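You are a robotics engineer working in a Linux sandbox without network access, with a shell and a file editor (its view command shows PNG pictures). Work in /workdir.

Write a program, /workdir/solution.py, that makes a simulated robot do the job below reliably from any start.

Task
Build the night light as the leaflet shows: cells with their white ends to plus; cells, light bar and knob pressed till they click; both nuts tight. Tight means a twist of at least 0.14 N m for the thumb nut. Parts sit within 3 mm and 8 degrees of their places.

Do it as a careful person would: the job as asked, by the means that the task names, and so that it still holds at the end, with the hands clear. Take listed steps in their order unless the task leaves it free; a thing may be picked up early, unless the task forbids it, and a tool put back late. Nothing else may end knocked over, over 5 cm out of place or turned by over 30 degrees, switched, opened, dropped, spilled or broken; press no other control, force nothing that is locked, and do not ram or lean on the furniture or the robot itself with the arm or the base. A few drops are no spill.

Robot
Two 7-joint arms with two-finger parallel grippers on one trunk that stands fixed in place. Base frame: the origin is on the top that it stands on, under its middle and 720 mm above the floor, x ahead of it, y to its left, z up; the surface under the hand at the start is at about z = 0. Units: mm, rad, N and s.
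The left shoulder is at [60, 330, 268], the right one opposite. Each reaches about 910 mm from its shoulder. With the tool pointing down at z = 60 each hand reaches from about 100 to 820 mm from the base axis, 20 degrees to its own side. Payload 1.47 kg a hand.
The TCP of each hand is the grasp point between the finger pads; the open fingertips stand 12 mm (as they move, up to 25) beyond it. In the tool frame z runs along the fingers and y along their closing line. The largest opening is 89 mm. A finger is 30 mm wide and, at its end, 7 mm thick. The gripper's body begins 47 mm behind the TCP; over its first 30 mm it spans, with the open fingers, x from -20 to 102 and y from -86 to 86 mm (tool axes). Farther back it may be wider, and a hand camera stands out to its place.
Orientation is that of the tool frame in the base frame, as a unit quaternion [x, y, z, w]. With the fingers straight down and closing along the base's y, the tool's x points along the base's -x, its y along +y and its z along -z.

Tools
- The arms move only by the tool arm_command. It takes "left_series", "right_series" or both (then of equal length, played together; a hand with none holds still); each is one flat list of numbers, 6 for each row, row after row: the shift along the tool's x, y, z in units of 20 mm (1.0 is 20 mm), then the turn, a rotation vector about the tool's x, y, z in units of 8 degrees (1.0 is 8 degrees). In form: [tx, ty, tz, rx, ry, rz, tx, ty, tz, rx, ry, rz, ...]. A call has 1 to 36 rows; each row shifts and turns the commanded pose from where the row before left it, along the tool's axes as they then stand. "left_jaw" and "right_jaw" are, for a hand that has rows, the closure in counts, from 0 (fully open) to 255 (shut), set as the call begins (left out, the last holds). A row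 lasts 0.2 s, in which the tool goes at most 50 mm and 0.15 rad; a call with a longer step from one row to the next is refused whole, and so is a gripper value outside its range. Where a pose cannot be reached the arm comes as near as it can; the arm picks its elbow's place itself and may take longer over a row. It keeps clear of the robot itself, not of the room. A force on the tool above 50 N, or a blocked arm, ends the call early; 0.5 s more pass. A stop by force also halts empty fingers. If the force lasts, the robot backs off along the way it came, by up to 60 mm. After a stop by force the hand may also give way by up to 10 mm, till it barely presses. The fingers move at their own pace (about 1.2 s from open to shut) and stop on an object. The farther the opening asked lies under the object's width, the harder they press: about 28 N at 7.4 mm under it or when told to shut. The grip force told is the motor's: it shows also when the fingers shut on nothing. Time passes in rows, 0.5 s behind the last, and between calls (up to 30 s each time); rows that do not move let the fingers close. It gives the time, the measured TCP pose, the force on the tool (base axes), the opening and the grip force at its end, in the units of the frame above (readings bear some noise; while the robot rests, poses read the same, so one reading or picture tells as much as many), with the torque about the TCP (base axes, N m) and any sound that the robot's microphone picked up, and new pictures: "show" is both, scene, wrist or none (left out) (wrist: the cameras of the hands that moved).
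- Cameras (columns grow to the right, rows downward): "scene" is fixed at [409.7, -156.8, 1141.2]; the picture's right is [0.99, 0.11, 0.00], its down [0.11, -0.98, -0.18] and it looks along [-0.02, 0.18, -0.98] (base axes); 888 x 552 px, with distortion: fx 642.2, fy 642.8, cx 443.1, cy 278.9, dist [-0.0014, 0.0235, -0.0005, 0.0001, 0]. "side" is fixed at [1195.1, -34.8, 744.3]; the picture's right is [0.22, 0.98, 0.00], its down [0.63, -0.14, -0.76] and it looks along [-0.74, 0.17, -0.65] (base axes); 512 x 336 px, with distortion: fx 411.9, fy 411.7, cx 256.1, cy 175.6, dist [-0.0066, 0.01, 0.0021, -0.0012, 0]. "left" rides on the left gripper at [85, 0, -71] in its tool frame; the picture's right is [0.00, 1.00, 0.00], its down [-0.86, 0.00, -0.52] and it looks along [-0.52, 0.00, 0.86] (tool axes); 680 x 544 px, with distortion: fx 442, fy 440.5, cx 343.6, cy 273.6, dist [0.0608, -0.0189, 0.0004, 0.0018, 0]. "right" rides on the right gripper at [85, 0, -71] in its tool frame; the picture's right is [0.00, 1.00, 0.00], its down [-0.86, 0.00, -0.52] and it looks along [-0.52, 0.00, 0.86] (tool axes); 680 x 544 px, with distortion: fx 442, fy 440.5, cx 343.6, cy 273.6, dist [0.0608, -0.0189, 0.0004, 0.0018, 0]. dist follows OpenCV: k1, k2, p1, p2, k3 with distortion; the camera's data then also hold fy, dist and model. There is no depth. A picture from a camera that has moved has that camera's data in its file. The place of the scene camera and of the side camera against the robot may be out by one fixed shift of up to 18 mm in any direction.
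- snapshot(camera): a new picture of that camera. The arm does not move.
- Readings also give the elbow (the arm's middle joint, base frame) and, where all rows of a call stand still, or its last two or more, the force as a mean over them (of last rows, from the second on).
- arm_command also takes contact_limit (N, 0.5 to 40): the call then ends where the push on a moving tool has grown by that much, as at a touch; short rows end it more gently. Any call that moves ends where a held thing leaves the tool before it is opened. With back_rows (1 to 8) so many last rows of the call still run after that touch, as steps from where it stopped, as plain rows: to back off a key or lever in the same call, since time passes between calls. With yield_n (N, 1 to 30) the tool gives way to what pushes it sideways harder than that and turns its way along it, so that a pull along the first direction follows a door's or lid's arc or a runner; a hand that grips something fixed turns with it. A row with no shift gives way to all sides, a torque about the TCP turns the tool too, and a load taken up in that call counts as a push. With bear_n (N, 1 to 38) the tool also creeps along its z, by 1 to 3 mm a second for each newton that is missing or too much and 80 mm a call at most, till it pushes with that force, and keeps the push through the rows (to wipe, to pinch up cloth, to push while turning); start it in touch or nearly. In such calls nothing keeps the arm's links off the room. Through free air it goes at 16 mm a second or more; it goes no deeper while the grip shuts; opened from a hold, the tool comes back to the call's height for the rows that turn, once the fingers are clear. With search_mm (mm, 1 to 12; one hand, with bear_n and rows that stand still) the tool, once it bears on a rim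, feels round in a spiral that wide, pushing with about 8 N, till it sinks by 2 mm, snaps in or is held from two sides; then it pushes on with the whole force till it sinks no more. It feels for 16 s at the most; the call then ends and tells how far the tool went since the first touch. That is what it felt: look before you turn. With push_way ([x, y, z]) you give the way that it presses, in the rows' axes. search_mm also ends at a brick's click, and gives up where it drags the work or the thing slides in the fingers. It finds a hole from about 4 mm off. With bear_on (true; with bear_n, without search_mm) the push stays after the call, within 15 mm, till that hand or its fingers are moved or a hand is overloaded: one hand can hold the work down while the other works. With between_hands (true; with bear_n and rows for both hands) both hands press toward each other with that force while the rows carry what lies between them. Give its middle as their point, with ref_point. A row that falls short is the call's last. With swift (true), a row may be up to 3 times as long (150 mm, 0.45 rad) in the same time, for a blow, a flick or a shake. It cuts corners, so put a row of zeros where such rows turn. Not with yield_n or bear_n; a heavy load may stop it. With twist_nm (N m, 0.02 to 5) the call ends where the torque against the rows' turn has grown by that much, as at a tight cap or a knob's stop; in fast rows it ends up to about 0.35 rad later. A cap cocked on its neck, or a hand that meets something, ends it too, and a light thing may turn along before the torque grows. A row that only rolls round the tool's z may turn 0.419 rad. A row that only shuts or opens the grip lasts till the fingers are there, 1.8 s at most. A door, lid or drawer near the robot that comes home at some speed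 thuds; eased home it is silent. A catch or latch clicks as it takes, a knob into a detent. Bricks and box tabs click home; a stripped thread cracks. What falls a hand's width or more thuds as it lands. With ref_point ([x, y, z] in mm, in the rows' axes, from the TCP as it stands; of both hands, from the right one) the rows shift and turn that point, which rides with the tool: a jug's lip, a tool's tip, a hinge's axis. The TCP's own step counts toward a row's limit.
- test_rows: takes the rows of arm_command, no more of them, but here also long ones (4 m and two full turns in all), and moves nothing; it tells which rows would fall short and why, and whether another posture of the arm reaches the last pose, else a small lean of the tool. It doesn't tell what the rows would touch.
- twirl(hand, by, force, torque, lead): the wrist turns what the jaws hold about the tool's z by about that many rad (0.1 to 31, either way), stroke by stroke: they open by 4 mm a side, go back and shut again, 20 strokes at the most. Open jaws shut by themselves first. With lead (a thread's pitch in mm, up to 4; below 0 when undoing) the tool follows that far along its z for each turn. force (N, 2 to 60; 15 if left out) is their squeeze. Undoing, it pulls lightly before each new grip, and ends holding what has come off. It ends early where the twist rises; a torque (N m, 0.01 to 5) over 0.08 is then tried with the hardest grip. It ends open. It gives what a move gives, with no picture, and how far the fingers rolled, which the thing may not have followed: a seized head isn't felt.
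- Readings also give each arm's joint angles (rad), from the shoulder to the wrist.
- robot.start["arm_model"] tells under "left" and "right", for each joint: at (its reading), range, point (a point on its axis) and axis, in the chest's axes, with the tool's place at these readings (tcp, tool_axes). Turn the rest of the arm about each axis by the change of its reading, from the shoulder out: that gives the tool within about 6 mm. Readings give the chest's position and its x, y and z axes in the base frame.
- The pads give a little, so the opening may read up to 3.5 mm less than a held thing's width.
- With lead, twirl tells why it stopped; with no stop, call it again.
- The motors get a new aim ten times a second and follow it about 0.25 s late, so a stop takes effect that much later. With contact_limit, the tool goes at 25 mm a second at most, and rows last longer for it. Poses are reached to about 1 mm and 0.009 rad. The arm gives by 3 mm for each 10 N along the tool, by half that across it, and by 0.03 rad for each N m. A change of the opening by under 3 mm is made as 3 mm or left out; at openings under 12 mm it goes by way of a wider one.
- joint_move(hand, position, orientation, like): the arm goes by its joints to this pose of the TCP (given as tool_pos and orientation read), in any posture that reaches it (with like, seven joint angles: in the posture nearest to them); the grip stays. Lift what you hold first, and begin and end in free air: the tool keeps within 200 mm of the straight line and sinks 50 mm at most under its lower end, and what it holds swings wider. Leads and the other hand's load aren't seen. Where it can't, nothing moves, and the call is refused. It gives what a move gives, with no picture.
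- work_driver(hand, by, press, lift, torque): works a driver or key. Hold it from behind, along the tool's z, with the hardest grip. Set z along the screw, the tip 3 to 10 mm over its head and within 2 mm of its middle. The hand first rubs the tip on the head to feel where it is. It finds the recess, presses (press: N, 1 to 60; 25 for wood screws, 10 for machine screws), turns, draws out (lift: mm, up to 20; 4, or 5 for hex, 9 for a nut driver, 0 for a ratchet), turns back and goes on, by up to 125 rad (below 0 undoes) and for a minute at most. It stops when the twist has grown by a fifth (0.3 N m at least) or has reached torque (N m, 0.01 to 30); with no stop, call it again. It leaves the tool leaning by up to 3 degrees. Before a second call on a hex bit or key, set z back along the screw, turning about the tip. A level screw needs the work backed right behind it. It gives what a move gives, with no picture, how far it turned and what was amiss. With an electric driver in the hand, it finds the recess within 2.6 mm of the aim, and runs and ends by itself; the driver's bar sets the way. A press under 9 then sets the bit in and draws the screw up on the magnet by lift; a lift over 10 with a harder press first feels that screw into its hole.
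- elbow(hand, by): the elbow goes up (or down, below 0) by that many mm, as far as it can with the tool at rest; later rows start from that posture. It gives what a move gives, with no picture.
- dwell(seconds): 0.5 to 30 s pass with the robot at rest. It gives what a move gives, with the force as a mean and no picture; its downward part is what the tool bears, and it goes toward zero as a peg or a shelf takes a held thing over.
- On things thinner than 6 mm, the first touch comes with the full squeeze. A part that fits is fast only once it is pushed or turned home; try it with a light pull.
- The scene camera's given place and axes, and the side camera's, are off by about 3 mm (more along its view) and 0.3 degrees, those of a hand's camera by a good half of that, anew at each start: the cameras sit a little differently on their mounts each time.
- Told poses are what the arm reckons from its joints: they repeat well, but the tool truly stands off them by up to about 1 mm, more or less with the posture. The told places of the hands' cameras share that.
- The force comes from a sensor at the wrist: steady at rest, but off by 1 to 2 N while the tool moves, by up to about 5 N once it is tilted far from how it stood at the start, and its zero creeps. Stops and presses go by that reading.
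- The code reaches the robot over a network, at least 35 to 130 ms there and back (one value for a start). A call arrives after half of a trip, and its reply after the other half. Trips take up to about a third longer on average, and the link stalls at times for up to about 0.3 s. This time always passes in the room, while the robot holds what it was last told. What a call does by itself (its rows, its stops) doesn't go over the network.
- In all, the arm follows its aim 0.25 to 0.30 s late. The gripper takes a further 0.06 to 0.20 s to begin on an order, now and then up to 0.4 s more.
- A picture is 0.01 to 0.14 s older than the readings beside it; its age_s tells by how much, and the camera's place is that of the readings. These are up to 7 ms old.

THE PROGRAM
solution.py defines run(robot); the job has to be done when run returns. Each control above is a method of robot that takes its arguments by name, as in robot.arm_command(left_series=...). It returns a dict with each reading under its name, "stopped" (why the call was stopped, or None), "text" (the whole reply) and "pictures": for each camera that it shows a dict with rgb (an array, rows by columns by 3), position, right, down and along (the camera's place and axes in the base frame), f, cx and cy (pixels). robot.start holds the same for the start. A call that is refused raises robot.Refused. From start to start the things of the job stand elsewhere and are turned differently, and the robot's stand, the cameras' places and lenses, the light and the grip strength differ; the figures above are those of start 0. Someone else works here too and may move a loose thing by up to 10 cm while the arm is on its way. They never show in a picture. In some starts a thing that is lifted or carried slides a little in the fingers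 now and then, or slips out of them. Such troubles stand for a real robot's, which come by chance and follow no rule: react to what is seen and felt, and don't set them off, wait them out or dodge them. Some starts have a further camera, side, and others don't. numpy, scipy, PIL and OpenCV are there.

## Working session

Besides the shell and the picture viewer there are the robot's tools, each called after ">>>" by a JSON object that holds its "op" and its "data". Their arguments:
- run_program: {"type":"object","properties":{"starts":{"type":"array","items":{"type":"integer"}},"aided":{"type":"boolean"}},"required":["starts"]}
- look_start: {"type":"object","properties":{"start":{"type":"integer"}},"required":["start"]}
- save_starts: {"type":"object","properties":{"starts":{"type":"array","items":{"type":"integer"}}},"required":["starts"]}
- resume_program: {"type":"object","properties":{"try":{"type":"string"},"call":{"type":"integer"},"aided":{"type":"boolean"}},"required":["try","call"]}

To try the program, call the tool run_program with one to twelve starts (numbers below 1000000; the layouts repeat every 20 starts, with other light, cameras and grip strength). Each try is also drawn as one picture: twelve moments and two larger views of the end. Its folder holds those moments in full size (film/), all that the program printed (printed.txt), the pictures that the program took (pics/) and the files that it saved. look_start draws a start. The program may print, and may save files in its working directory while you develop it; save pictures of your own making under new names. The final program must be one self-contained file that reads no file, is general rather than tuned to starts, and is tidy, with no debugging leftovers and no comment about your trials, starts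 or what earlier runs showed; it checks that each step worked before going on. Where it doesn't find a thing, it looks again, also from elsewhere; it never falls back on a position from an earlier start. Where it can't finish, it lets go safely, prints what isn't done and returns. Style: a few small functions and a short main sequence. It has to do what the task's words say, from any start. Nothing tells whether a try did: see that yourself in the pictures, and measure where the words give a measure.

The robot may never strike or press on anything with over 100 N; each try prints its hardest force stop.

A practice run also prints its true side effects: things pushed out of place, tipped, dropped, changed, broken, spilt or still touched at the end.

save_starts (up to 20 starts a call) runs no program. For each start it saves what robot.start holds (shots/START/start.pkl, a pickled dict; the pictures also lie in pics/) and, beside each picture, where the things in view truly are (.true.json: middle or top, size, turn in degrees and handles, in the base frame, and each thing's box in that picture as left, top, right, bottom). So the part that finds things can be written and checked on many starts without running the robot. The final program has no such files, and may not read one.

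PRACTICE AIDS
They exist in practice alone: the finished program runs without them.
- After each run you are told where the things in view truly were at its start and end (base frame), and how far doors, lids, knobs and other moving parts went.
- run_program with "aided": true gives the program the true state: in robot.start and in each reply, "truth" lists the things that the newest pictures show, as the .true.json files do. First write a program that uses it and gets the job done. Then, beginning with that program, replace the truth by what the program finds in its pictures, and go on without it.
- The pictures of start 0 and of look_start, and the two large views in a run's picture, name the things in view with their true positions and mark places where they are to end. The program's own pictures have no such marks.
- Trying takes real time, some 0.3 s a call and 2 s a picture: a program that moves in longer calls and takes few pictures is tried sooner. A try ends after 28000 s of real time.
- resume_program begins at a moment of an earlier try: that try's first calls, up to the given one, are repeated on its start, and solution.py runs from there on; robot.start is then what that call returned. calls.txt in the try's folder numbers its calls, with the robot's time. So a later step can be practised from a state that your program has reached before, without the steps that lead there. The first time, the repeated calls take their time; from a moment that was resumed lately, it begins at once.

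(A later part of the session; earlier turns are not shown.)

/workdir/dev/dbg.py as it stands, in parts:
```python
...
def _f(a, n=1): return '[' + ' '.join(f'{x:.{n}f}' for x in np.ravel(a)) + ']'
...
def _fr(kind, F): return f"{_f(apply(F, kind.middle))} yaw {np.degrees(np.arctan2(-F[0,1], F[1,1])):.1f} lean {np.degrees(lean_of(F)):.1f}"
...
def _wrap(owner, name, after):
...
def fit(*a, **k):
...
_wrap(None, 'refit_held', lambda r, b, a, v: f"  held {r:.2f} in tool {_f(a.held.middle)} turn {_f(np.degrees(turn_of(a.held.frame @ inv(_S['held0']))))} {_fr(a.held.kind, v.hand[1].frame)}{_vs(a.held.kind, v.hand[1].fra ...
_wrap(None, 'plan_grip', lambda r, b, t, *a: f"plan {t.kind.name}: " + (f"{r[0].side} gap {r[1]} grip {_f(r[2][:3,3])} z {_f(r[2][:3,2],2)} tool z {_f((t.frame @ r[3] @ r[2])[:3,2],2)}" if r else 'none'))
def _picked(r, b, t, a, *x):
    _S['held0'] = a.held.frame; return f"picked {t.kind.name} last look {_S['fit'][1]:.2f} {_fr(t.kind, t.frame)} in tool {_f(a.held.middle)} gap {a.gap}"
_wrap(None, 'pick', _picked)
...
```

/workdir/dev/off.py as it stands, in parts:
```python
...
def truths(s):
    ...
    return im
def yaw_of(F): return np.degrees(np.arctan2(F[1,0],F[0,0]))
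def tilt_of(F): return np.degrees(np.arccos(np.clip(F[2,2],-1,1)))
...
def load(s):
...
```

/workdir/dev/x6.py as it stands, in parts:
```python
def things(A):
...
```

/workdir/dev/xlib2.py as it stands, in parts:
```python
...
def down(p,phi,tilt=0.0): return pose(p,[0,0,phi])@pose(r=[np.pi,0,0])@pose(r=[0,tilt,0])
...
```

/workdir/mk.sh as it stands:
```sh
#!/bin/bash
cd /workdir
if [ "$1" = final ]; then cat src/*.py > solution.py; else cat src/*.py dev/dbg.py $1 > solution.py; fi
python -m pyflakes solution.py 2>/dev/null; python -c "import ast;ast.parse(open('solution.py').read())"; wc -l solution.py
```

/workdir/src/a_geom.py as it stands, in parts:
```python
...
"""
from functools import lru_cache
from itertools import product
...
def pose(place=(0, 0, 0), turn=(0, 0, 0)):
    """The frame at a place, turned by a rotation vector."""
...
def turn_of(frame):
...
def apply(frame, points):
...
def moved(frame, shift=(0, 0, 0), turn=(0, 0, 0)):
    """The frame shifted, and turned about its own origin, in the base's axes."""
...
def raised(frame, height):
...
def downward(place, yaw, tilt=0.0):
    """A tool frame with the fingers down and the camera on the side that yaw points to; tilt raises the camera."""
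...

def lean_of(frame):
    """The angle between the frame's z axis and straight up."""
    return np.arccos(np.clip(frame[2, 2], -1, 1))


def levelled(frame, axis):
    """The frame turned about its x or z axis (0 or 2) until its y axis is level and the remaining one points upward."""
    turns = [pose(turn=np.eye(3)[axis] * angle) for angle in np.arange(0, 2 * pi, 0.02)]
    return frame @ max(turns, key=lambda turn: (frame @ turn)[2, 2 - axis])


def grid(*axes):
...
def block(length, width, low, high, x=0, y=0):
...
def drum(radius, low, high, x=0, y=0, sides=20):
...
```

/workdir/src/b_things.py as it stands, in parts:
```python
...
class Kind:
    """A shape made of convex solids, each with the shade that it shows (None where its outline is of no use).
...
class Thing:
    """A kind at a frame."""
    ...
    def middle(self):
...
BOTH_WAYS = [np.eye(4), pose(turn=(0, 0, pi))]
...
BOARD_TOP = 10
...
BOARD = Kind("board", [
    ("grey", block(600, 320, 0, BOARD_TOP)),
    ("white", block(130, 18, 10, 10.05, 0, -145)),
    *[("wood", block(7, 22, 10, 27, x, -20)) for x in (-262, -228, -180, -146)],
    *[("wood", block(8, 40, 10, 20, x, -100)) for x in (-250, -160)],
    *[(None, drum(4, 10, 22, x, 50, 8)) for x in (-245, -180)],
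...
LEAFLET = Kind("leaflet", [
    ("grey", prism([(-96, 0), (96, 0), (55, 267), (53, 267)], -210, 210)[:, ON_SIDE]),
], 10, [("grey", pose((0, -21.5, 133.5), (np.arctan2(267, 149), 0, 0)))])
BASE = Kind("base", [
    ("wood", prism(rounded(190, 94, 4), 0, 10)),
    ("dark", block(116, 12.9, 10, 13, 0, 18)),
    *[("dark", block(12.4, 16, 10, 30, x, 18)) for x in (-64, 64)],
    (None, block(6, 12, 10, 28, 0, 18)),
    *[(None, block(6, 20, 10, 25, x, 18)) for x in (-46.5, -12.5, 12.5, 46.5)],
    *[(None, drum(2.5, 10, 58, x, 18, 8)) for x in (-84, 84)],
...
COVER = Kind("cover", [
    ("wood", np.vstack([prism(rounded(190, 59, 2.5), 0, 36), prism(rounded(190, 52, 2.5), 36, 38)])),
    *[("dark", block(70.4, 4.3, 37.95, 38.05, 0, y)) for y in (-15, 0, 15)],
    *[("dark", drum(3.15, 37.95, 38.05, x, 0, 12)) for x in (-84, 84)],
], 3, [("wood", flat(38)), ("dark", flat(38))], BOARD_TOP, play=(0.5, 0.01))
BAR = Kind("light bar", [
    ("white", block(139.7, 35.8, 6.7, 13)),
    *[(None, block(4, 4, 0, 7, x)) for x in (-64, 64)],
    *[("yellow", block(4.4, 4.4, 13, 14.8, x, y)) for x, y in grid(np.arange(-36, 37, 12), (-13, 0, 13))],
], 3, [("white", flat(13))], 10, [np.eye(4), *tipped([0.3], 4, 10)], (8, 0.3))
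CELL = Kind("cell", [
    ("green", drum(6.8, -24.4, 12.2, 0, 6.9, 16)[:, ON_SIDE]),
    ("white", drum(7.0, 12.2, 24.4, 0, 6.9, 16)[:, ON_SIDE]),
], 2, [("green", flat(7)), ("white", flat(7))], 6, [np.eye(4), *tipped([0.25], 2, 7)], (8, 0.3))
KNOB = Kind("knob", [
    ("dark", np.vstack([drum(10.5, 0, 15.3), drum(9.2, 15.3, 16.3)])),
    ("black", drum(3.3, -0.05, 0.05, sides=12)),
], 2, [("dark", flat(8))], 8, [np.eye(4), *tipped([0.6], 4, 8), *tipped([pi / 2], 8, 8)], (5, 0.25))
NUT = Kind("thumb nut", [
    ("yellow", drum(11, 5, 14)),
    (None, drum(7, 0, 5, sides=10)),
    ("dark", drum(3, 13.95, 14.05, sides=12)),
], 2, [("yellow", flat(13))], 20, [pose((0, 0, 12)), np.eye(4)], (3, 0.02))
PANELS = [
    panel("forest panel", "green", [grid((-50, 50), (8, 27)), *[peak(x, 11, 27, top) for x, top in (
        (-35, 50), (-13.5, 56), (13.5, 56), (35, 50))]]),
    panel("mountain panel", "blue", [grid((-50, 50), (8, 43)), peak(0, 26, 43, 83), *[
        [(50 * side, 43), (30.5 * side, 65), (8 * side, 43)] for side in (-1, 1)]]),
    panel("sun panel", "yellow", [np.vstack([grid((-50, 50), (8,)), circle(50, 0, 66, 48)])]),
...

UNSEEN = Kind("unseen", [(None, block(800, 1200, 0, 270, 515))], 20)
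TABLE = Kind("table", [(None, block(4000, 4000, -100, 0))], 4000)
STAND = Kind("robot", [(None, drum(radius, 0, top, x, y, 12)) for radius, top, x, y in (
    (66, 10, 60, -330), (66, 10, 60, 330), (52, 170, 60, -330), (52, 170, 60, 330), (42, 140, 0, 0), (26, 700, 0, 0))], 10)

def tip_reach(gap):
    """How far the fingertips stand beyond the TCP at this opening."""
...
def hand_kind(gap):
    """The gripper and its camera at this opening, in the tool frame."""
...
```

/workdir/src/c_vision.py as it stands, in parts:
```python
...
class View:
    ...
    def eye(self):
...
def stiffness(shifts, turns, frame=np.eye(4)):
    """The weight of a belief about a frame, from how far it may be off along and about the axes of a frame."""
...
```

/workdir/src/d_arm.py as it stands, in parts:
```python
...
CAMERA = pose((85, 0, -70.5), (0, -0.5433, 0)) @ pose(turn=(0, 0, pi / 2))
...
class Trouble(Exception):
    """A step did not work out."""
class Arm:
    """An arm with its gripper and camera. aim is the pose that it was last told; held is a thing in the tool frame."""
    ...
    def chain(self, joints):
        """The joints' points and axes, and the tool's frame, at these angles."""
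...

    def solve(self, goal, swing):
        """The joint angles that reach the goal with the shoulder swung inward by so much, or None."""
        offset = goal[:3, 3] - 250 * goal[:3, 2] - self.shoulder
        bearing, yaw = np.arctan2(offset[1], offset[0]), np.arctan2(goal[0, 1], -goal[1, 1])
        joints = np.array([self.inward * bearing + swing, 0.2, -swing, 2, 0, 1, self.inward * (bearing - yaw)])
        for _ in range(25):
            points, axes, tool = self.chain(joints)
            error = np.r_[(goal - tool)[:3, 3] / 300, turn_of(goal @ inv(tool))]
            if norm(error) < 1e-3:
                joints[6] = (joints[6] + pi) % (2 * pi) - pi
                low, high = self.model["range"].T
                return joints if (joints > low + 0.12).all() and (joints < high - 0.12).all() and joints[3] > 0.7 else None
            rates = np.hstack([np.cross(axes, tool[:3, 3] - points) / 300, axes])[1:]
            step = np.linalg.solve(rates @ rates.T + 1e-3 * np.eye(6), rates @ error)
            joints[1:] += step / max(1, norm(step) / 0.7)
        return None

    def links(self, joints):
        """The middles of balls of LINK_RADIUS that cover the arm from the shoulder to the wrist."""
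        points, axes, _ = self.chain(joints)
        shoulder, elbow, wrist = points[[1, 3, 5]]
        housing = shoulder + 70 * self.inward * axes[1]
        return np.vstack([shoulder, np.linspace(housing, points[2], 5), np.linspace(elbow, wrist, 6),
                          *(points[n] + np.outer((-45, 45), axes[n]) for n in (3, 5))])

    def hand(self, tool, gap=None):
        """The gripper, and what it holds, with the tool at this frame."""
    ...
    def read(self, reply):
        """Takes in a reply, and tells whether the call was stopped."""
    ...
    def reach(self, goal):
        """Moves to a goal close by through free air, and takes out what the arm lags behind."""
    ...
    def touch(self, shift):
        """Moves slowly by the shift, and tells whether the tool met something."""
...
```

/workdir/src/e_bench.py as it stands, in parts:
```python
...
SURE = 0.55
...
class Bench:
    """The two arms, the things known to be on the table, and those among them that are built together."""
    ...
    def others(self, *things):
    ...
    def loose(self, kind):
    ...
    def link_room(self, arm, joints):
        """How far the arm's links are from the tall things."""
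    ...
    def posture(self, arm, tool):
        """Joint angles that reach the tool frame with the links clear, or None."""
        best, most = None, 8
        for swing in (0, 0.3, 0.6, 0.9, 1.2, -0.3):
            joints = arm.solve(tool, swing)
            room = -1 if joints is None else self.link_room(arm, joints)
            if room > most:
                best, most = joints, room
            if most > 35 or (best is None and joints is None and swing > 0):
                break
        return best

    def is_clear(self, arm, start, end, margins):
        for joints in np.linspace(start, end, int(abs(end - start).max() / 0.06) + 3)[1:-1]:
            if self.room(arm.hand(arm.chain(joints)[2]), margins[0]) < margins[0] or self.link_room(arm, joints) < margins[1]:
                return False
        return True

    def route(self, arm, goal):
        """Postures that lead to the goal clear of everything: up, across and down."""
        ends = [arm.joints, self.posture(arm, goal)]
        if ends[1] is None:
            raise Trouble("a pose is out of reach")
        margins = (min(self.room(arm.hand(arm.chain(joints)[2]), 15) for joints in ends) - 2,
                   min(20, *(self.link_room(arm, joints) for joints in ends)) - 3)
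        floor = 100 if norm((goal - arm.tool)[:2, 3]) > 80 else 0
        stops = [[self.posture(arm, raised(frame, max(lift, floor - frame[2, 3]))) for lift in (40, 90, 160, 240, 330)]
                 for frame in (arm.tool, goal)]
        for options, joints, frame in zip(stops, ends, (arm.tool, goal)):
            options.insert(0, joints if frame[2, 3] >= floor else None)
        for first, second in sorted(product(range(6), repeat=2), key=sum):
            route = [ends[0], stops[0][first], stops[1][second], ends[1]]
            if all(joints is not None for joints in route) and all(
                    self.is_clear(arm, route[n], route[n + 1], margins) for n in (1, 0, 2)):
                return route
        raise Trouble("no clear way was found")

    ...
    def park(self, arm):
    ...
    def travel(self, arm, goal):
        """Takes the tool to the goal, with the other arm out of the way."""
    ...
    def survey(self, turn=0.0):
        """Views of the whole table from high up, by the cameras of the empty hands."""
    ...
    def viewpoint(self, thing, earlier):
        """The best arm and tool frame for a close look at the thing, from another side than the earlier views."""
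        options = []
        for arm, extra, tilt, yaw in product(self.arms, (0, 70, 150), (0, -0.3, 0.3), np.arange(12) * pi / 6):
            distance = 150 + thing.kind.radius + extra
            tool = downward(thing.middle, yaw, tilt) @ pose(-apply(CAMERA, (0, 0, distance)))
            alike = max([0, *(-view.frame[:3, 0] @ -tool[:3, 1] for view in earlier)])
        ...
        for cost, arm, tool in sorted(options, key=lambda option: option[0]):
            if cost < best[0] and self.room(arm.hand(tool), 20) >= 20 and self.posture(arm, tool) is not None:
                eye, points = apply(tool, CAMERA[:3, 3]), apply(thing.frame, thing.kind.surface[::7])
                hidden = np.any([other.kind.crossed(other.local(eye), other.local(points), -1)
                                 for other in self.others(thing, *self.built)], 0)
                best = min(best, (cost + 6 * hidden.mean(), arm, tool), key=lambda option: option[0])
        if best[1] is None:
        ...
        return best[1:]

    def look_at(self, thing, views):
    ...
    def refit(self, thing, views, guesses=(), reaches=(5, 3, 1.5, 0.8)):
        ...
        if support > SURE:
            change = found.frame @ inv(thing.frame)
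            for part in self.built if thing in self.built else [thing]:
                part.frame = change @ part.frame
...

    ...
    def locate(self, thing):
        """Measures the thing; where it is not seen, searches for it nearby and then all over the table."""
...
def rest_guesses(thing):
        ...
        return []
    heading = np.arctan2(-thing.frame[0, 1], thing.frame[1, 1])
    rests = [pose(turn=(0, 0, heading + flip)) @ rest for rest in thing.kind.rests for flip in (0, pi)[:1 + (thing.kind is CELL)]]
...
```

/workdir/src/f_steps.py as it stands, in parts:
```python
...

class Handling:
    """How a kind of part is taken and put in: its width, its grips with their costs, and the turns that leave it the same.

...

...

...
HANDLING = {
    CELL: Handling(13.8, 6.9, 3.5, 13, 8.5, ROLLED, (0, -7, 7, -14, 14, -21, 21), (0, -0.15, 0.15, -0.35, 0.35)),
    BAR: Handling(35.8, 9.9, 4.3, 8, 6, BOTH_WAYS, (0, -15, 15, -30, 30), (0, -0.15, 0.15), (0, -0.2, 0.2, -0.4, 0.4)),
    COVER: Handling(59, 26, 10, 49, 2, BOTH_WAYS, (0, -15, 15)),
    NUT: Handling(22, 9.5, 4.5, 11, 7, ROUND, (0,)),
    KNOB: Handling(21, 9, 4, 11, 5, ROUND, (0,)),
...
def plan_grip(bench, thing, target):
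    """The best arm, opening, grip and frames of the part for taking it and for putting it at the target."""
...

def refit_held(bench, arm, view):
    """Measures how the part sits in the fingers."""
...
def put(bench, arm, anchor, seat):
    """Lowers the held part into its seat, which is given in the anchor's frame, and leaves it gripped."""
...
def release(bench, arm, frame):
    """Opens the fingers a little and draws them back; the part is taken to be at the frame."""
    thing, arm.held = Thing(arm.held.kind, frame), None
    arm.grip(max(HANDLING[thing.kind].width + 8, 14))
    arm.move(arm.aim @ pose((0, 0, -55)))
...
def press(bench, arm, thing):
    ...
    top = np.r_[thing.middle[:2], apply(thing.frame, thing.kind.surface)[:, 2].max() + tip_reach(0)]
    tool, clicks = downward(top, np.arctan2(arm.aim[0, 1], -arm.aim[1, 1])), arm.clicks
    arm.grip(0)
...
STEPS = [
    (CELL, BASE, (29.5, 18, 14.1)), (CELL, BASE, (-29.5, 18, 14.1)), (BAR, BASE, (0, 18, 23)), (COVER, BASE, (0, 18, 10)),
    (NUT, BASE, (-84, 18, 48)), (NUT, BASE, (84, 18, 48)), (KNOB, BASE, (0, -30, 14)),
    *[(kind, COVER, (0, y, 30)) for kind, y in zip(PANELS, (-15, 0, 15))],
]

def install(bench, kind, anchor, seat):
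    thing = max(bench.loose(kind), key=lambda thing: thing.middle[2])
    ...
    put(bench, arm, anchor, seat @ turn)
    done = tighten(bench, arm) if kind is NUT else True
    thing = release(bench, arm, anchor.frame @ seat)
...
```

```bash
cd /workdir; sed -i 's/return np.vstack(\[shoulder, np.linspace(housing/return np.vstack([np.linspace(housing/' src/d_arm.py
cat > dev/fake.py <<'E'
"""kinematic dry run of the planner on true layouts"""
from off import *
import pickle
KN={'board':BOARD,'leaflet':LEAFLET,'light base':BASE,'cover':COVER,'bar':BAR,'cell':CELL,'knob':KNOB,'nut':NUT,**{k.name:k for k in PANELS}}
def true_things(s):
    out=[]
    for t in truths(s):
        k=[v for n,v in KN.items() if n in t['name']][0]; yaw=np.radians(t['yaw']); F=pose(turn=(0,0,yaw))
        if k is BAR and t['tilt']>20: F=F@pose(turn=(np.radians(t['tilt']),0,0))
        if k is KNOB and t['tilt']>20: F=F@pose(turn=(np.radians(t['tilt']),0,0))
        out.append(Thing(k,moved(F,t['centre']-apply(F,k.middle))))
    return out
class Rb:
    def __init__(s,n): s.start=pickle.load(open(f'/workdir/shots/{n%20}/start.pkl','rb'))
def swing(a,q,g): a.joints=q; a.tool=a.aim=g; N[0]+=1
def move(a,g,*x,**k):
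    q=a.solve(g,a.joints[0]-a.inward*np.arctan2(*(g[:3,3]-250*g[:3,2]-a.shoulder)[1::-1]))
    if q is not None: a.joints=q
    a.tool=a.aim=g
N=[0]; Arm.swing=swing; Arm.move=move
def look(a):
    class V: frame=a.tool@CAMERA
    return V
Arm.look=look; Arm.calibrate=lambda a,v:None
def bench_for(s):
    b=Bench(Rb(s))
    for a in b.arms: a.move(raised(a.tool,380-a.tool[2,3]))
    b.park(b.arms[1]); b.survey(); b.things.pop(); b.things+=true_things(s); b.built=b.loose(BASE); return b
if __name__=='__main__':
  for s in map(int,sys.argv[1:]):
    b=bench_for(s); out=[]; t0=time.time()
    if not b.built: continue
    b.look_at(b.built[0],b.look_at(b.built[0],[]))
    for kind,ak,place in STEPS:
        try:
            anchor=next(t for t in b.built if t.kind is ak); th=max(b.loose(kind),key=lambda t:t.middle[2]); b.look_at(th,b.look_at(th,[]))
            plan=plan_grip(b,th,anchor.frame@pose(place))
            if not plan: raise Trouble('no grip')
            arm,gap,grip,take,turn=plan; T=th.frame@take@grip
            b.travel(arm,T@pose((0,0,-45))); arm.gap=HANDLING[kind].width; arm.held=Thing(kind,inv(grip)); b.things.remove(th)
            b.travel(arm,raised(anchor.frame@pose(place)@turn@grip,HANDLING[kind].entry+12)); arm.held=None
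            out.append(f"{kind.name[:3]}:{arm.side[0]}{gap-arm.gap:.0f}/{grip[0,3]:.0f}/{180-np.degrees(lean_of(T)):.0f}")
        except Trouble as e: out.append(f'{kind.name[:3]}:**{e}**'); b.things.remove(th) if th in b.things else 0
        for a in b.arms: a.held=None
        th=Thing(kind,anchor.frame@pose(place)); b.things.append(th); b.built.append(th)
    print(s,' '.join(out),f'{time.time()-t0:.0f}s',N[0],flush=True); N[0]=0
E
(python dev/fake.py 1 2 3 4 5 6 7 8 9 10 > v/o1.txt 2>&1 &  python dev/fake.py 11 12 13 14 15 16 17 18 19 > v/o2.txt 2>&1; wait); cat v/o1.txt v/o2.txt
```

```text
1 cel:l13/-11/9 cel:**no clear way was found** lig:l13/0/0 cov:l13/0/0 thu:l13/0/0 thu:l13/-0/0 kno:l13/0/0 for:l13/-0/0 mou:l13/-0/0 sun:l13/-0/0 8s 68
2 cel:l13/-0/0 cel:**no clear way was found** lig:l13/0/0 cov:l13/0/0 thu:l13/-0/0 thu:l13/0/0 kno:**no grip** for:l13/0/0 mou:l13/0/0 sun:l13/0/0 10s 66
3 cel:l13/-11/9 cel:l13/-11/9 lig:l13/30/0 cov:l13/0/0 thu:l13/0/0 thu:l13/-0/0 kno:l13/-0/0 for:l13/0/0 mou:l13/0/0 sun:l13/0/0 14s 77
4 cel:l13/11/9 cel:l13/-0/0 lig:l13/-0/1 cov:l13/-0/0 thu:l13/-0/0 thu:l13/-0/0 kno:l13/0/0 for:l13/0/0 mou:l13/0/0 sun:l13/0/0 15s 77
5 cel:l13/-11/9 cel:r13/0/0 lig:r13/0/3 cov:r13/-0/0 thu:r13/-0/0 thu:r13/0/0 kno:**no grip** for:l13/-0/0 mou:l13/-0/0 sun:l13/-0/0 15s 81
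6 cel:**no grip** cel:r13/18/9 lig:r13/-0/0 cov:r13/-0/0 thu:r13/0/0 thu:l13/-0/0 kno:**no grip** for:l13/-0/0 mou:l13/-0/0 sun:l13/-0/0 9s 77
7 cel:l13/0/0 cel:r13/-0/0 lig:r13/-27/9 cov:r13/-0/0 thu:r13/-0/0 thu:r13/-0/0 kno:r13/-0/0 for:l13/-0/0 mou:l13/-0/0 sun:l13/-0/0 20s 87
8 cel:r13/-21/0 cel:r13/0/0 lig:l13/-0/0 cov:l13/0/0 thu:l13/-0/0 thu:l13/-0/0 kno:**no grip** for:l13/-0/0 mou:l13/-0/0 sun:l13/-0/0 16s 87
9 cel:**no clear way was found** cel:r13/18/9 lig:r13/30/1 cov:r13/0/0 thu:r13/-0/0 thu:r13/0/0 kno:r13/-0/0 for:l13/-0/0 mou:l13/-0/0 sun:l13/-0/0 13s 77
10 cel:l13/-11/9 cel:l7/-12/23 lig:l13/-30/0 cov:l13/0/0 thu:l13/0/0 thu:l13/0/0 kno:l13/-0/0 for:l13/0/0 mou:l13/0/0 sun:l13/0/0 12s 77
11 cel:r13/-0/0 cel:**no grip** lig:r13/0/11 cov:r13/0/0 thu:r13/0/0 thu:l13/-0/0 kno:**no grip** for:l13/-0/0 mou:l13/-0/0 sun:l13/-0/0 14s 80
12 cel:**no grip** cel:r13/0/0 lig:l13/0/11 cov:l13/0/0 thu:l13/-0/0 thu:l13/-0/0 kno:l13/0/0 for:l13/-0/0 mou:l13/-0/0 sun:l13/-0/0 23s 87
13 cel:l13/18/9 cel:l13/-0/0 lig:r13/0/11 cov:r13/0/0 thu:l13/0/0 thu:l13/-0/0 kno:l13/0/0 for:l13/0/0 mou:l13/0/0 sun:l13/0/0 13s 91
14 cel:l13/12/23 cel:l13/0/0 lig:l13/0/1 cov:l13/0/0 thu:l13/-0/0 thu:l13/0/0 kno:**no grip** for:l13/0/0 mou:l13/0/0 sun:l13/0/0 14s 85
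15 cel:l13/11/9 cel:l13/4/14 lig:l13/27/13 cov:l13/0/0 thu:l13/-0/0 thu:l13/-0/0 kno:**no grip** for:l13/0/0 mou:l13/0/0 sun:l13/0/0 16s 75
16 cel:l13/-11/9 cel:l13/0/0 lig:l13/15/0 cov:l13/0/0 thu:l13/-0/0 thu:l13/0/0 kno:**no grip** for:l13/0/0 mou:l13/0/0 sun:l13/0/0 10s 72
17 cel:l13/-18/9 cel:l13/0/0 lig:r13/0/11 cov:r13/0/0 thu:l13/-0/0 thu:l13/0/0 kno:l13/0/0 for:l13/0/0 mou:l13/0/0 sun:l13/0/0 15s 92
18 cel:l7/-12/23 cel:r13/4/9 lig:l13/0/0 cov:l13/0/0 thu:l13/0/0 thu:l13/-0/0 kno:**no clear way was found** for:l13/-0/0 mou:l13/-0/0 sun:l13/-0/0 31s 84
19 cel:l13/-0/0 cel:r13/0/0 lig:r13/0/0 cov:r13/-0/0 thu:r13/0/0 thu:l13/0/0 kno:r13/0/0 for:l13/-0/0 mou:l13/-0/0 sun:l13/-0/0 19s 97
```

```bash
cd /workdir; python - <<'E'
p='/workdir/src/b_things.py'; s=open(p).read()
def rep(a,b):
    global s
    assert a in s,a
    s=s.replace(a,b)
rep('block(6, 20, 10, 25, x, 18)','block(6, 20, 10, 22, x, 18)')
rep('UNSEEN = Kind(','CLEARING = Kind("clearing", [(None, drum(45, BOARD_TOP + 5, 40))], 10)\nUNSEEN = Kind(')
open(p,'w').write(s)
p='/workdir/src/f_steps.py'; s=open(p).read()
a=s.index('class Handling'); b=s.index('def refit_held')
s=s[:a]+'''def grips(width, height, beyond, offsets=(0,), tilts=(0,), rolls=(0,), yaws=(0, pi)):
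    """Grips across a part, as cost, width and tool frame; the fingertips go so far beyond a point at that height."""
    return [(abs(offset) / 15 + 4 * abs(tilt) + 3 * abs(roll), width,
             downward((0, 0, height), yaw, tilt) @ pose(turn=(roll, 0, 0))
             @ pose((offset, 0, beyond + 0.27 * width * abs(roll) - tip_reach(width))))
            for yaw, offset, tilt, roll in product(yaws, offsets, tilts, rolls)]


def either_way(*values):
    return [0, *values, *-np.array(values)]


def righting_grips(width, height):
    """Grips on a round part from any side, costed by how far from upright the hand can set it down."""
    return [(abs(offset) / 15 + 8 * max(0, tilt - 1.1, -0.65 - tilt), *grips(width, height, 4, [offset], [tilt])[0][1:])
            for offset, tilt in product(either_way(4, 8), np.arange(-2.8, 3.3, 0.2))]


# turns leave a part the same; grips serve to build it in, spare grips only to move it to a free spot;
# entry is how far above its seat it may first meet something, and slack how far above the seat it rests unpressed.
Handling = namedtuple("Handling", "turns grips spare entry slack")
ROUND = [pose(turn=(0, 0, angle)) for angle in np.arange(24) * pi / 12]
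ROLLED = [pose((0, 0, 6.9), (angle, 0, 0)) @ pose((0, 0, -6.9)) for angle in either_way(0.15)]
HANDLING = {
    CELL: Handling(ROLLED, grips(13.8, 6.9, 3.5, either_way(6, 12), either_way(0.15, 0.3)),
                   grips(13.8, 6.9, 3.5, either_way(18, 26), either_way(0.3))
                   + grips(49, 6.9, 3.5, either_way(4, 9), yaws=(pi / 2, -pi / 2)), 13, 8.5),
    BAR: Handling(BOTH_WAYS, grips(35.8, 9.9, 4.3, either_way(15, 30), either_way(0.15), either_way(0.2, 0.4)),
                  grips(35.8, 9.9, 4.3, either_way(50), either_way(0.15), either_way(0.2, 0.4)), 8, 6),
    COVER: Handling(BOTH_WAYS, grips(59, 26, 10, either_way(15)), grips(59, 30, 5, either_way(35)), 49, 2),
    NUT: Handling(ROUND, grips(22, 9.5, 4.5, either_way(4, 8), yaws=[0]), righting_grips(22, 9.5), 11, 7),
    KNOB: Handling(ROUND, grips(21, 9, 4, either_way(4, 8), yaws=[0]), righting_grips(21, 8), 11, 5),
    **{kind: Handling([np.eye(4)], grips(4, height, 5), [], 9, 2.5) for kind, height in zip(PANELS, (23, 66, 96))},
}
Plan = namedtuple("Plan", "cost arm width gap grip take_turn put_turn", defaults=[None] * 6)


def rate_tool(bench, tool, gap, thing):
    """The cost of having the tool at this frame, for leaning and for being near anything but the thing."""
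    lean, room = pi - lean_of(tool), 4 * (lean_of(tool) > pi - 1)
    for back in (0, 20):
        room = room > 0.3 and bench.room([Thing(hand_kind(round(gap)), tool @ pose((0, 0, -back)))], room, thing)
    return (4 - room) ** 2 / 3 + 3 * lean + 10 * max(0, lean - 0.3) if room > 0.3 else np.inf


def rate_reach(bench, arm, tool):
    """The cost of the posture that reaches the tool frame: for a stretched or a folded elbow, and a wound-up wrist."""
    low, high = (bench.posture(arm, frame) for frame in (tool, raised(tool, 90)))
    if low is None or high is None:
        return np.inf
    return 5 * max(0, 1.5 - low[3]) + 10 * max(0, low[3] - 2.8) + abs(low[6]) / 5


def cheapest(bench, tools, gap, thing):
    """For each arm, the cost and the index of the cheapest among these tool frames."""
    best = {arm: (np.inf, 0) for arm in bench.arms}
    for (cost, n), arm in product(sorted((rate_tool(bench, tool, gap, thing), n) for n, tool in enumerate(tools)), best):
        if cost < best[arm][0]:
            best[arm] = min(best[arm], (cost + rate_reach(bench, arm, tools[n]), n))
    return best


def plan_grip(bench, thing, target=None):
    """The best way to take the thing and put it at the target; with no target, to take it only."""
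    handling, best = HANDLING[thing.kind], Plan(np.inf)
    options = [(cost + extra, width, width + play, grip) for play, extra in ((13, 0), (7, 1.5))
               for cost, width, grip in handling.grips + handling.spare * (target is None)]
    for cost, width, gap, grip in sorted(options, key=lambda option: option[0]):
        if cost > best.cost:
            break
        takes = cheapest(bench, [thing.frame @ turn @ grip for turn in handling.turns], gap, thing)
        puts = dict.fromkeys(takes, (0, 0))
        if target is not None and cost + min(takes.values())[0] < best.cost:
            tools = [raised(target, handling.slack) @ turn @ grip for turn in handling.turns]
            puts = cheapest(bench, tools, width + 8, thing)
        for arm in bench.arms:
            total = cost + takes[arm][0] + puts[arm][0] + 0.7 * (arm is not bench.out)
            if total < best.cost:
                best = Plan(total, arm, width, gap, grip, handling.turns[takes[arm][1]], handling.turns[puts[arm][1]])
    return best


def pick(bench, thing, plan):
    """Takes the thing after a last look at it, and lifts it."""
    arm, name = plan.arm, thing.kind.name
    bench.travel(arm, thing.frame @ plan.take_turn @ plan.grip @ pose((0, 0, -45)))
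    arm.grip(plan.gap)
    belief = stiffness((3, 3, 0.5), (0.01, 0.01, 0.03))
    thing.frame, support = fit(thing.kind, thing.frame, belief, [arm.look()], bench.others(thing))
    if support < SURE - 0.15:
        raise Trouble(f"the {name} is not where it was")
    goal = thing.frame @ plan.take_turn @ plan.grip
    arm.reach(goal @ pose((0, 0, -26 if thing.kind in (COVER, *PANELS) else -16)))
    if arm.touch(goal[:3, 2] * (inv(arm.tool) @ goal)[2, 3]):
        arm.move(raised(arm.aim, 0.7))
    deep_enough = (inv(arm.tool) @ goal)[2, 3] < 2.5
    if deep_enough:
        arm.grip(0)
    if not deep_enough or not -4 < arm.gap - plan.width < 2:
        arm.grip(plan.gap)
        arm.move(goal @ pose((0, 0, -45)))
        raise Trouble(f"the {name} was not caught")
    in_hand = inv(arm.tool) @ thing.frame @ plan.take_turn
    arm.held = Thing(thing.kind, moved(in_hand, (0, -apply(in_hand, thing.kind.middle)[1], 0)))
    bench.things.remove(thing)
    arm.move(raised(arm.aim, 20), 4)
    arm.move(raised(arm.aim, 30))


def free_spot(bench, arm):
    """A tool frame that has the held part on a free spot of the board, as upright as the hand can turn it."""
    held, spots = arm.held, apply(bench.board.frame, grid(np.arange(-250, 251, 25), np.arange(-110, 111, 22), [0]))
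    tilt = min(np.arange(-0.4, 0.86, 0.05), key=lambda tilt: lean_of(downward((0, 0, 0), 0, tilt) @ held.frame))
    for spot in sorted(spots, key=lambda spot: norm(spot - (440, 0, 0)) + norm(spot - arm.tool[:3, 3]) / 2):
        if bench.room([Thing(CLEARING, pose(spot))], 4) < 4:
            continue
        tools = [downward((0, 0, 0), yaw, tilt) for yaw in np.arange(12) * pi / 6]
        for tool in sorted(tools, key=lambda tool: norm(turn_of(inv(arm.tool) @ tool))):
            lowest = min(apply(part.frame, part.kind.surface)[:, 2].min() for part in arm.hand(tool))
            tool = moved(tool, (*(spot - apply(tool, held.middle))[:2], BOARD_TOP - lowest))
            if bench.room(arm.hand(raised(tool, 8), arm.gap + 10), 7) >= 7 and rate_reach(bench, arm, tool) < 3:
                return tool
    raise Trouble("there is no free spot")


def set_down(bench, arm):
    tool = free_spot(bench, arm)
    bench.travel(arm, raised(tool, 35))
    arm.reach(raised(tool, 8))
    arm.touch((0, 0, -12))
    release(bench, arm, arm.tool @ arm.held.frame)


'''+s[b:]
rep('''    arm.grip(max(HANDLING[thing.kind].width + 8, 14))''','''    arm.grip(max(arm.gap + 10, 14))''')
a=s.index('def install'); b=s.index('    done = tighten')
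s=s[:a]+'''def choose(bench, kind, target):
    """The loose part of this kind that is easiest to take, and the plan for it."""
    for thing in bench.loose(kind):
        bench.locate(thing)
    return min(((thing, plan_grip(bench, thing, target)) for thing in bench.loose(kind)), key=lambda pair: pair[1].cost)


def install(bench, kind, anchor, seat):
    thing = max(bench.loose(kind), key=lambda thing: thing.middle[2])
    for _ in range(4):
        bench.locate(thing)
        plan, detour = plan_grip(bench, thing, anchor.frame @ seat), plan_grip(bench, thing)
        if plan.cost < detour.cost + 5:
            break
        if not detour.arm:
            raise Trouble(f"no grip was found for the {kind.name}")
        pick(bench, thing, detour)
        set_down(bench, detour.arm)
        thing = bench.things[-1]
    arm = plan.arm
    pick(bench, thing, plan)
    put(bench, arm, anchor, seat @ plan.put_turn)
'''+s[b:]
s=s.replace(s[s.index('def choose'):s.index('def install')],'')
open(p,'w').write(s)
p='/workdir/src/a_geom.py'; s=open(p).read()
rep('from functools','from collections import namedtuple\nfrom functools')
rep('''def levelled(frame, axis):
    """The frame turned about its x or z axis (0 or 2) until its y axis is level and the remaining one points upward."""
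    turns = [pose(turn=np.eye(3)[axis] * angle) for angle in np.arange(0, 2 * pi, 0.02)]
''','''def levelled(frame, middle, axis):
    """The frame turned about its x or z axis (0 or 2) through the middle, till y is level and the third axis points up."""
    turns = [pose(middle, np.eye(3)[axis] * angle) @ pose(-middle) for angle in np.arange(0, 2 * pi, 0.02)]
''')
open(p,'w').write(s)
p='/workdir/src/e_bench.py'; s=open(p).read()
rep('''            change = found.frame @ inv(thing.frame)
''','''            if thing.kind in (CELL, KNOB, NUT):
                found.frame = levelled(found.frame, thing.kind.middle, 0 if thing.kind is CELL else 2)
            change = found.frame @ inv(thing.frame)
''')
rep('''            if self.room(arm.hand(arm.chain(joints)[2]), margins[0]) < margins[0] or self.link_room(arm, joints) < margins[1]:''',
'''            hand = arm.hand(arm.chain(joints)[2])
            if self.room(hand, margins[0]) < margins[0] or self.link_room(arm, joints) < margins[1]:''')
open(p,'w').write(s)
p='/workdir/dev/dbg.py'; s=open(p).read()
a=s.index("_wrap(None, 'plan_grip'"); b=s.index("def _picked")
s=s[:a]+'''_wrap(None, 'plan_grip', lambda r, b, t, *a: f"plan {t.kind.name} {'direct' if a else 'detour'} {r.cost:.1f} " + (f"{r.arm.side} gap {r.gap:.0f} grip {_f(r.grip[:3,3])} z {_f(r.grip[:3,2],2)} tool z {_f((t.frame @ r.take_turn @ r.grip)[:3,2],2)}" if r.arm else ''))
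_wrap(None, 'set_down', lambda r, b, a: f"set down {_fr(b.things[-1].kind, b.things[-1].frame)}")
'''+s[b:]
rep('''def _picked(r, b, t, a, *x):
    _S''','''def _picked(r, b, t, p):
    a = p.arm; _S''')
open(p,'w').write(s)
p='/workdir/dev/fake.py'; s=open(p).read()
a=s.index("            plan=plan_grip"); b=s.index("        except Trouble")
s=s[:a]+'''            if kind in (KNOB,NUT): th.frame=levelled(th.frame,kind.middle,2)
            for _ in range(2):
                plan,det=plan_grip(b,th,anchor.frame@pose(place)),plan_grip(b,th); direct=plan.cost<det.cost+5
                if not direct: plan=det
                if not plan.arm: raise Trouble('no grip')
                arm=plan.arm; T=th.frame@plan.take_turn@plan.grip
                b.travel(arm,T@pose((0,0,-45))); arm.gap=plan.width; arm.held=Thing(kind,inv(plan.grip)); b.things.remove(th); arm.move(raised(T,50))
                out.append(f"{kind.name[:3]}{'' if direct else '>'}:{arm.side[0]}{plan.cost:.0f}"+(f"({plan.gap:.0f}/{plan.grip[0,3]:.0f}/{180-np.degrees(lean_of(T)):.0f})" if plan.cost>2.5 else ''))
                if direct: break
                G=free_spot(b,arm); b.travel(arm,raised(G,35)); F=G@arm.held.frame; out.append(f'[lean {np.degrees(lean_of(F)):.0f}]'); arm.held=None; arm.move(G@pose((0,0,-55)))
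                th=Thing(kind,pose((*apply(F,kind.middle)[:2],10),(0,0,np.arctan2(F[1,0],F[0,0])))); b.things.append(th)
            G=anchor.frame@pose(place)@plan.put_turn@plan.grip
            b.travel(arm,raised(G,HANDLING[kind].entry+12)); arm.held=None; arm.move(raised(G,60))
'''+s[b:]
open(p,'w').write(s)
E
cat > fk.sh <<'E'
cd /workdir; (OMP_NUM_THREADS=1 python dev/fake.py 1 2 3 4 5 6 7 8 9 10 > v/o1.txt 2>&1 &  OMP_NUM_THREADS=1 python dev/fake.py 11 12 13 14 15 16 17 18 19 > v/o2.txt 2>&1; wait); cat v/o1.txt v/o2.txt
E
bash fk.sh
```

```text
1 cel:r2 cel:r1 lig:r0 cov:r0 thu:r0 thu:l1 kno:l0 for:l1 mou:l1 sun:l0 16s 81
2 cel:l1 cel:**no clear way was found** lig:l1 cov:l1 thu:l0 thu:l0 kno:l9(34/8/33) for:l0 mou:l1 sun:l1 15s 66
3 cel:l1 cel:l1 lig:l3(49/30/0) cov:l1 thu:l0 thu:l0 kno:l1 for:l0 mou:l1 sun:l1 18s 71
4 cel:l2 cel:l1 lig:l5(49/-0/1) cov:l1 thu:l0 thu:l0 kno:l0 for:l0 mou:l1 sun:l1 17s 71
Traceback (most recent call last):
  File "/workdir/dev/fake.py", line 46, in <module>
    G=free_spot(b,arm); b.travel(arm,raised(G,35)); F=G@arm.held.frame; out.append(f'[lean {np.degrees(lean_of(F)):.0f}]'); arm.held=None; arm.move(G@pose((0,0,-55)))
  File "all", line 956, in free_spot
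AttributeError: 'Bench' object has no attribute 'board'
Traceback (most recent call last):
  File "/workdir/dev/fake.py", line 46, in <module>
    G=free_spot(b,arm); b.travel(arm,raised(G,35)); F=G@arm.held.frame; out.append(f'[lean {np.degrees(lean_of(F)):.0f}]'); arm.held=None; arm.move(G@pose((0,0,-55)))
  File "all", line 956, in free_spot
AttributeError: 'Bench' object has no attribute 'board'
```

```bash
cd /workdir; sed -i 's/b.built=b.loose(BASE); return b/b.built=b.loose(BASE); b.board=(b.loose(BOARD) or [0])[0]; return b/' dev/fake.py; bash fk.sh
```

```text
1 cel:r2 cel:r1 lig:r0 cov:r0 thu:r0 thu:l1 kno:l0 for:l1 mou:l1 sun:l0 17s 81
2 cel:l1 cel:**no clear way was found** lig:l1 cov:l1 thu:l0 thu:l0 kno:l9(34/8/33) for:l0 mou:l1 sun:l1 16s 66
3 cel:l1 cel:l1 lig:l3(49/30/0) cov:l1 thu:l0 thu:l0 kno:l1 for:l0 mou:l1 sun:l1 18s 71
4 cel:l2 cel:l1 lig:l5(49/-0/1) cov:l1 thu:l0 thu:l0 kno:l0 for:l0 mou:l1 sun:l1 17s 71
5 cel:l1 cel:r0 lig:r5(49/0/3) cov:r0 thu:r0 thu:r0 kno>:r5(34/-22/10) [lean 32] kno:r0 for:l1 mou:l0 sun:l0 21s 86
6 cel>:r1 [lean 0] cel:r1 cel>:r1 [lean 0] cel:r1 lig:r0 cov:r0 thu:r0 thu:l1 kno:l3(34/8/0) for:l1 mou:l1 sun:l1 19s 90
7 cel:l1 cel:r1 lig:r8(49/-27/9) cov:r0 thu:r0 thu:r0 kno:r0 for:l1 mou:l0 sun:l0 33s 81
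8 cel>:r3(27/-26/0) [lean 0] cel:r1 cel:r1 lig:l1 cov:l0 thu:l0 thu:l0 kno>:l7(34/-23/13) [lean 54] kno:l0 for:l1 mou:l1 sun:l0 23s 95
9 cel:**no clear way was found** cel:r3(27/12/0) lig:r7(49/30/1) cov:r0 thu:r0 thu:r0 kno:r1 for:l1 mou:l0 sun:l0 21s 72
10 cel:l1 cel:l7(21/-12/9) lig:l2 cov:l1 thu:l0 thu:l0 kno:l0 for:l1 mou:l0 sun:l0 14s 71
11 cel:r2 cel>:r1 [lean 0] cel:r1 lig:r2 cov:r0 thu:r0 thu:l1 kno:l1 for:l1 mou:l1 sun:l0 21s 86
12 cel>:r2 [lean 0] cel:r1 cel:r2 lig:l4(49/0/0) cov:l0 thu:l0 thu:l0 kno:l0 for:l1 mou:l1 sun:l1 32s 85
13 cel>:l1 [lean 0] cel:l1 cel:l0 lig:r3(49/0/11) cov:r0 thu:l1 thu:l0 kno:l2 for:l1 mou:l1 sun:l1 39s 86
14 cel>:l4(27/11/19) [lean 0] cel:l1 cel:l1 lig:l6(49/0/1) cov:l1 thu:l0 thu:l0 kno>:r11(34/21/2) [lean 69] kno:r1 for:l1 mou:l1 sun:l1 22s 95
15 cel:l2 cel:r1 lig:l10(49/27/13) cov:l1 thu:l0 thu:l0 kno>:l5(34/-5/10) [lean 0] kno:l0 for:l1 mou:l1 sun:l1 28s 92
16 cel:l2 cel:l1 lig:l1 cov:l1 thu:l0 thu:l0 kno:l1 for:l1 mou:l0 sun:l0 12s 69
17 cel:l5(21/-12/0) cel:l2 lig:r3(49/0/11) cov:r0 thu:l1 thu:l0 kno:l0 for:l0 mou:l1 sun:l1 32s 85
18 cel>:r1 [lean 0] cel:r1 cel:r1 lig:l5(49/0/0) cov:l0 thu:l0 thu:l0 kno:**no clear way was found** for:l1 mou:l1 sun:l0 35s 83
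19 cel:l1 cel:r1 lig:r0 cov:r0 thu:r0 thu:l1 kno:r2 for:l1 mou:l1 sun:l1 42s 92
```

```bash
cd /workdir; cat > dev/fk2.py <<'E'
import sys; sys.argv=['x']+sys.argv[1:]
src=open('/workdir/dev/fake.py').read()
src=src.replace("def bench_for(s):",'''_r=Bench.route
def route(b,a,g):
    try: return _r(b,a,g)
    except Trouble as e:
        print(e,a.side,a.tool[:3,3].round(),g[:3,3].round(),a.joints.round(1),b.posture(a,g).round(1),'held',bool(a.held))
        for f in (a.tool,g): print('  ',[None if q is None else q.round(1).tolist() for q in [b.posture(a,raised(f,h)) for h in (0,40,90,160)]], b.room(a.hand(f),15))
        for h in (40,90):
          q0,q1=b.posture(a,raised(a.tool,h)),b.posture(a,raised(g,h))
          for A,B in ((a.joints,q0),(q0,q1),(q1,b.posture(a,g))):
            if A is not None and B is not None: print('   ',h,[(round(b.room(a.hand(a.chain(q)[2]),15)),round(b.link_room(a,q))) for q in np.linspace(A,B,7)])
        raise
Bench.route=route
def bench_for(s):''')
exec(src)
E
python dev/fk2.py 2 9 18 | cut -c1-250
```

```text
no clear way was found left [446.  20. 113.] [  78. -170.   87.] [ 0.7  0.2  0.   2.1  0.   0.8 -1.7] [ 1.2  0.3  0.3  2.1 -0.1  0.7 -1. ] held False
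   [[0.7, 0.2, 0.0, 2.1, 0.0, 0.8, -1.7], [0.7, 0.2, 0.0, 2.1, 0.0, 0.9, -1.7], [0.7, 0.1, 0.0, 2.0, 0.0, 1.0, -1.7], [0.7, 0.1, 0.0, 1.8, 0.0, 1.2, -1.7]] 15.0
   [[1.2, 0.3, 0.3, 2.1, -0.1, 0.7, -1.0], None, None, None] 15.0
    40 [(15, 45), (15, 45), (15, 45), (15, 45), (15, 45), (15, 45), (15, 45)]
    90 [(15, 45), (15, 45), (15, 45), (15, 45), (15, 45), (15, 45), (15, 45)]
2 cel:l1 cel:**no clear way was found** lig:l1 cov:l1 thu:l0 thu:l0 kno:l9(34/8/33) for:l0 mou:l1 sun:l1 16s 66
no clear way was found left [520. -49. 190.] [ 375. -307.   95.] [ 0.7  0.5 -0.   1.5  0.   1.1 -0.9] [ 1.1  1.1 -0.   0.8  0.   1.3 -2. ] held False
   [[0.7, 0.5, -0.0, 1.5, 0.0, 1.1, -0.9], [0.7, 0.4, -0.0, 1.5, 0.0, 1.2, -0.9], [0.7, 0.4, -0.0, 1.3, 0.0, 1.4, -0.9], [0.7, 0.5, -0.0, 1.1, 0.0, 1.6, -0.9]] 15.0
   [[1.1, 1.1, -0.0, 0.8, 0.0, 1.3, -2.0], None, None, None] 15.0
    40 [(15, 45), (15, 45), (15, 45), (15, 45), (15, 45), (15, 45), (15, 45)]
    90 [(15, 45), (15, 45), (15, 45), (15, 45), (15, 45), (15, 45), (15, 45)]
9 cel:**no clear way was found** cel:r3(27/12/0) lig:r7(49/30/1) cov:r0 thu:r0 thu:r0 kno:r1 for:l1 mou:l0 sun:l0 21s 72
no clear way was found left [502. 184. 148.] [662.  -4.  77.] [ 0.6  0.1 -0.3  2.2  0.   0.9  0. ] [ 0.2  1.   0.6  1.  -0.5  1.2  0.7] held False
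   [[0.6, 0.1, -0.3, 2.2, 0.0, 0.9, 0.0], [0.6, 0.0, -0.3, 2.1, 0.0, 1.0, 0.0], [0.6, -0.0, -0.3, 2.0, -0.0, 1.1, 0.1], [0.6, -0.1, -0.3, 1.9, -0.0, 1.3, 0.1]] 15.0
   [[0.2, 1.0, 0.6, 1.0, -0.5, 1.2, 0.7], [0.8, 1.0, -0.6, 1.0, 0.5, 1.3, 0.3], [0.8, 1.0, -0.7, 0.9, 0.6, 1.4, 0.3], None] 15.0
    40 [(15, 45), (15, 45), (15, 45), (15, 45), (15, 45), (15, 45), (15, 45)]
    40 [(15, 45), (15, 45), (15, 45), (15, 43), (15, 32), (15, 22), (15, 11)]
    40 [(15, 11), (15, 7), (15, 4), (3, 3), (2, 4), (12, 6), (15, 9)]
    90 [(15, 45), (15, 45), (15, 45), (15, 45), (15, 45), (15, 45), (15, 45)]
    90 [(15, 45), (15, 45), (15, 45), (15, 45), (15, 34), (15, 23), (15, 12)]
    90 [(15, 12), (15, 7), (15, 5), (15, 3), (13, 4), (15, 6), (15, 9)]
18 cel>:r1 [lean 0] cel:r1 cel:r1 lig:l5(49/0/0) cov:l0 thu:l0 thu:l0 kno:**no clear way was found** for:l1 mou:l1 sun:l0 33s 83
```

```bash
cd /workdir; python - <<'E'
def rep(a,b):
    global s
    assert a in s,a
    s=s.replace(a,b)
p='/workdir/src/d_arm.py'; s=open(p).read()
rep('''    def solve(self, goal, swing):
        """The joint angles that reach the goal with the shoulder swung inward by so much, or None."""
        offset = goal[:3, 3] - 250 * goal[:3, 2] - self.shoulder
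        bearing, yaw = np.arctan2(offset[1], offset[0]), np.arctan2(goal[0, 1], -goal[1, 1])
        joints = np.array([self.inward * bearing + swing, 0.2, -swing, 2, 0, 1, self.inward * (bearing - yaw)])
        for _ in range(25):''','''    def rough_joints(self, goal, swing):
        """Joint angles that roughly point the arm at the goal, with the shoulder swung inward by so much."""
        offset = goal[:3, 3] - 250 * goal[:3, 2] - self.shoulder
        bearing = np.arctan2(offset[1], offset[0])
        return np.array([self.inward * bearing + swing, 0.2, -swing, 2, 0, 1, self.inward * (bearing - yaw_of(goal))])

    def solve(self, goal, like):
        """The joint angles that reach the goal, like the given ones and with the same first angle, or None."""
        joints = like.copy()
        for _ in range(25):''')
open(p,'w').write(s)
p='/workdir/src/a_geom.py'; s=open(p).read()
rep('''def lean_of(frame):''','''def yaw_of(frame):
    """The heading of the frame's x axis, for an upright frame and for a downward one."""
    return np.arctan2(-frame[0, 1] * np.sign(frame[2, 2]), frame[1, 1] * np.sign(frame[2, 2]))


def lean_of(frame):''')
open(p,'w').write(s)
p='/workdir/src/b_things.py'; s=open(p).read()
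rep('(26, 700, 0, 0)','(18, 700, 0, 0)')
open(p,'w').write(s)
p='/workdir/src/e_bench.py'; s=open(p).read()
rep('''        for swing in (0, 0.3, 0.6, 0.9, 1.2, -0.3):
            joints = arm.solve(tool, swing)
''','''        for swing in (0, 0.3, 0.6, 0.9, 1.2, -0.3, -0.6):
            joints = arm.solve(tool, arm.rough_joints(tool, swing))
''')
rep('''    def is_clear(''','''    def strain(self, arm, tool, lift=90):
        """The cost of reaching the tool frame: for a stretched or folded elbow, a wound-up wrist and near obstacles."""
        joints = self.posture(arm, tool)
        if joints is None or arm.solve(raised(tool, lift), joints) is None:
            return np.inf
        cramped = max(0, 35 - self.link_room(arm, joints))
        return 5 * max(0, 1.5 - joints[3]) + 10 * max(0, joints[3] - 2.8) + abs(joints[6]) / 5 + cramped / 6

    def is_clear(''')
rep('''        stops = [[self.posture(arm, raised(frame, max(lift, floor - frame[2, 3]))) for lift in (40, 90, 160, 240, 330)]
                 for frame in (arm.tool, goal)]
        for options, joints, frame in zip(stops, ends, (arm.tool, goal)):
            options.insert(0, joints if frame[2, 3] >= floor else None)
''','''        lifts = [np.maximum((0, 40, 90, 160, 240, 330), floor - frame[2, 3]) for frame in (arm.tool, goal)]
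        stops = [[arm.solve(raised(frame, lift), joints) if lift else joints for lift in heights]
                 for frame, joints, heights in zip((arm.tool, goal), ends, lifts)]
''')
rep('''            if cost < best[0] and self.room(arm.hand(tool), 20) >= 20 and self.posture(arm, tool) is not None:
''','''            if cost < best[0] and self.room(arm.hand(tool), 20) >= 20:
''')
rep('(cost + 6 * hidden.mean(), arm, tool)','(cost + 6 * hidden.mean() + self.strain(arm, tool, 50) / 2, arm, tool)')
rep('np.arctan2(-thing.frame[0, 1], thing.frame[1, 1])','yaw_of(thing.frame)')
open(p,'w').write(s)
p='/workdir/src/f_steps.py'; s=open(p).read()
a=s.index('def rate_reach'); b=s.index('def cheapest'); s=s[:a]+s[b:]
s=s.replace('rate_reach(bench, arm, ','bench.strain(arm, ')
rep('np.arctan2(arm.aim[0, 1], -arm.aim[1, 1])','yaw_of(arm.aim)')
rep('8 * max(0, tilt - 1.1, -0.65 - tilt)','15 * max(0, tilt - 1.15, -0.7 - tilt)')
open(p,'w').write(s)
p='/workdir/dev/fake.py'; s=open(p).read()
rep("q=a.solve(g,a.joints[0]-a.inward*np.arctan2(*(g[:3,3]-250*g[:3,2]-a.shoulder)[1::-1]))","q=a.solve(g,a.joints)")
open(p,'w').write(s)
p='/workdir/dev/off.py'; s=open(p).read()
rep("def yaw_of(F)","def yawd(F)")
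open(p,'w').write(s)
E
python dev/fake.py 2 9 18 14; ./mk.sh
```

```text
2 cel:l1 cel:l3(27/9/9) lig:l1 cov:l1 thu:l0 thu:l0 kno:l9(34/8/33) for:l1 mou:l1 sun:l1 20s 73
9 cel:r4(27/-12/0) cel:r2 lig:r7(49/30/1) cov:r0 thu:r0 thu:r0 kno:r1 for:l1 mou:l0 sun:l0 22s 79
18 cel>:r1 [lean 0] cel:r1 cel:r1 lig:l8(49/0/0) cov:l0 thu:l0 thu:l0 kno>:r3(34/4/11) [lean 0] kno:l1 for:l1 mou:l1 sun:l0 41s 106
14 cel>:l4(27/11/19) [lean 0] cel:l1 cel:l1 lig:l6(49/0/1) cov:l1 thu:l0 thu:l0 kno>:l16(34/-23/25) [lean 66] kno:l0 for:l1 mou:l1 sun:l1 18s 88
1201 solution.py
```

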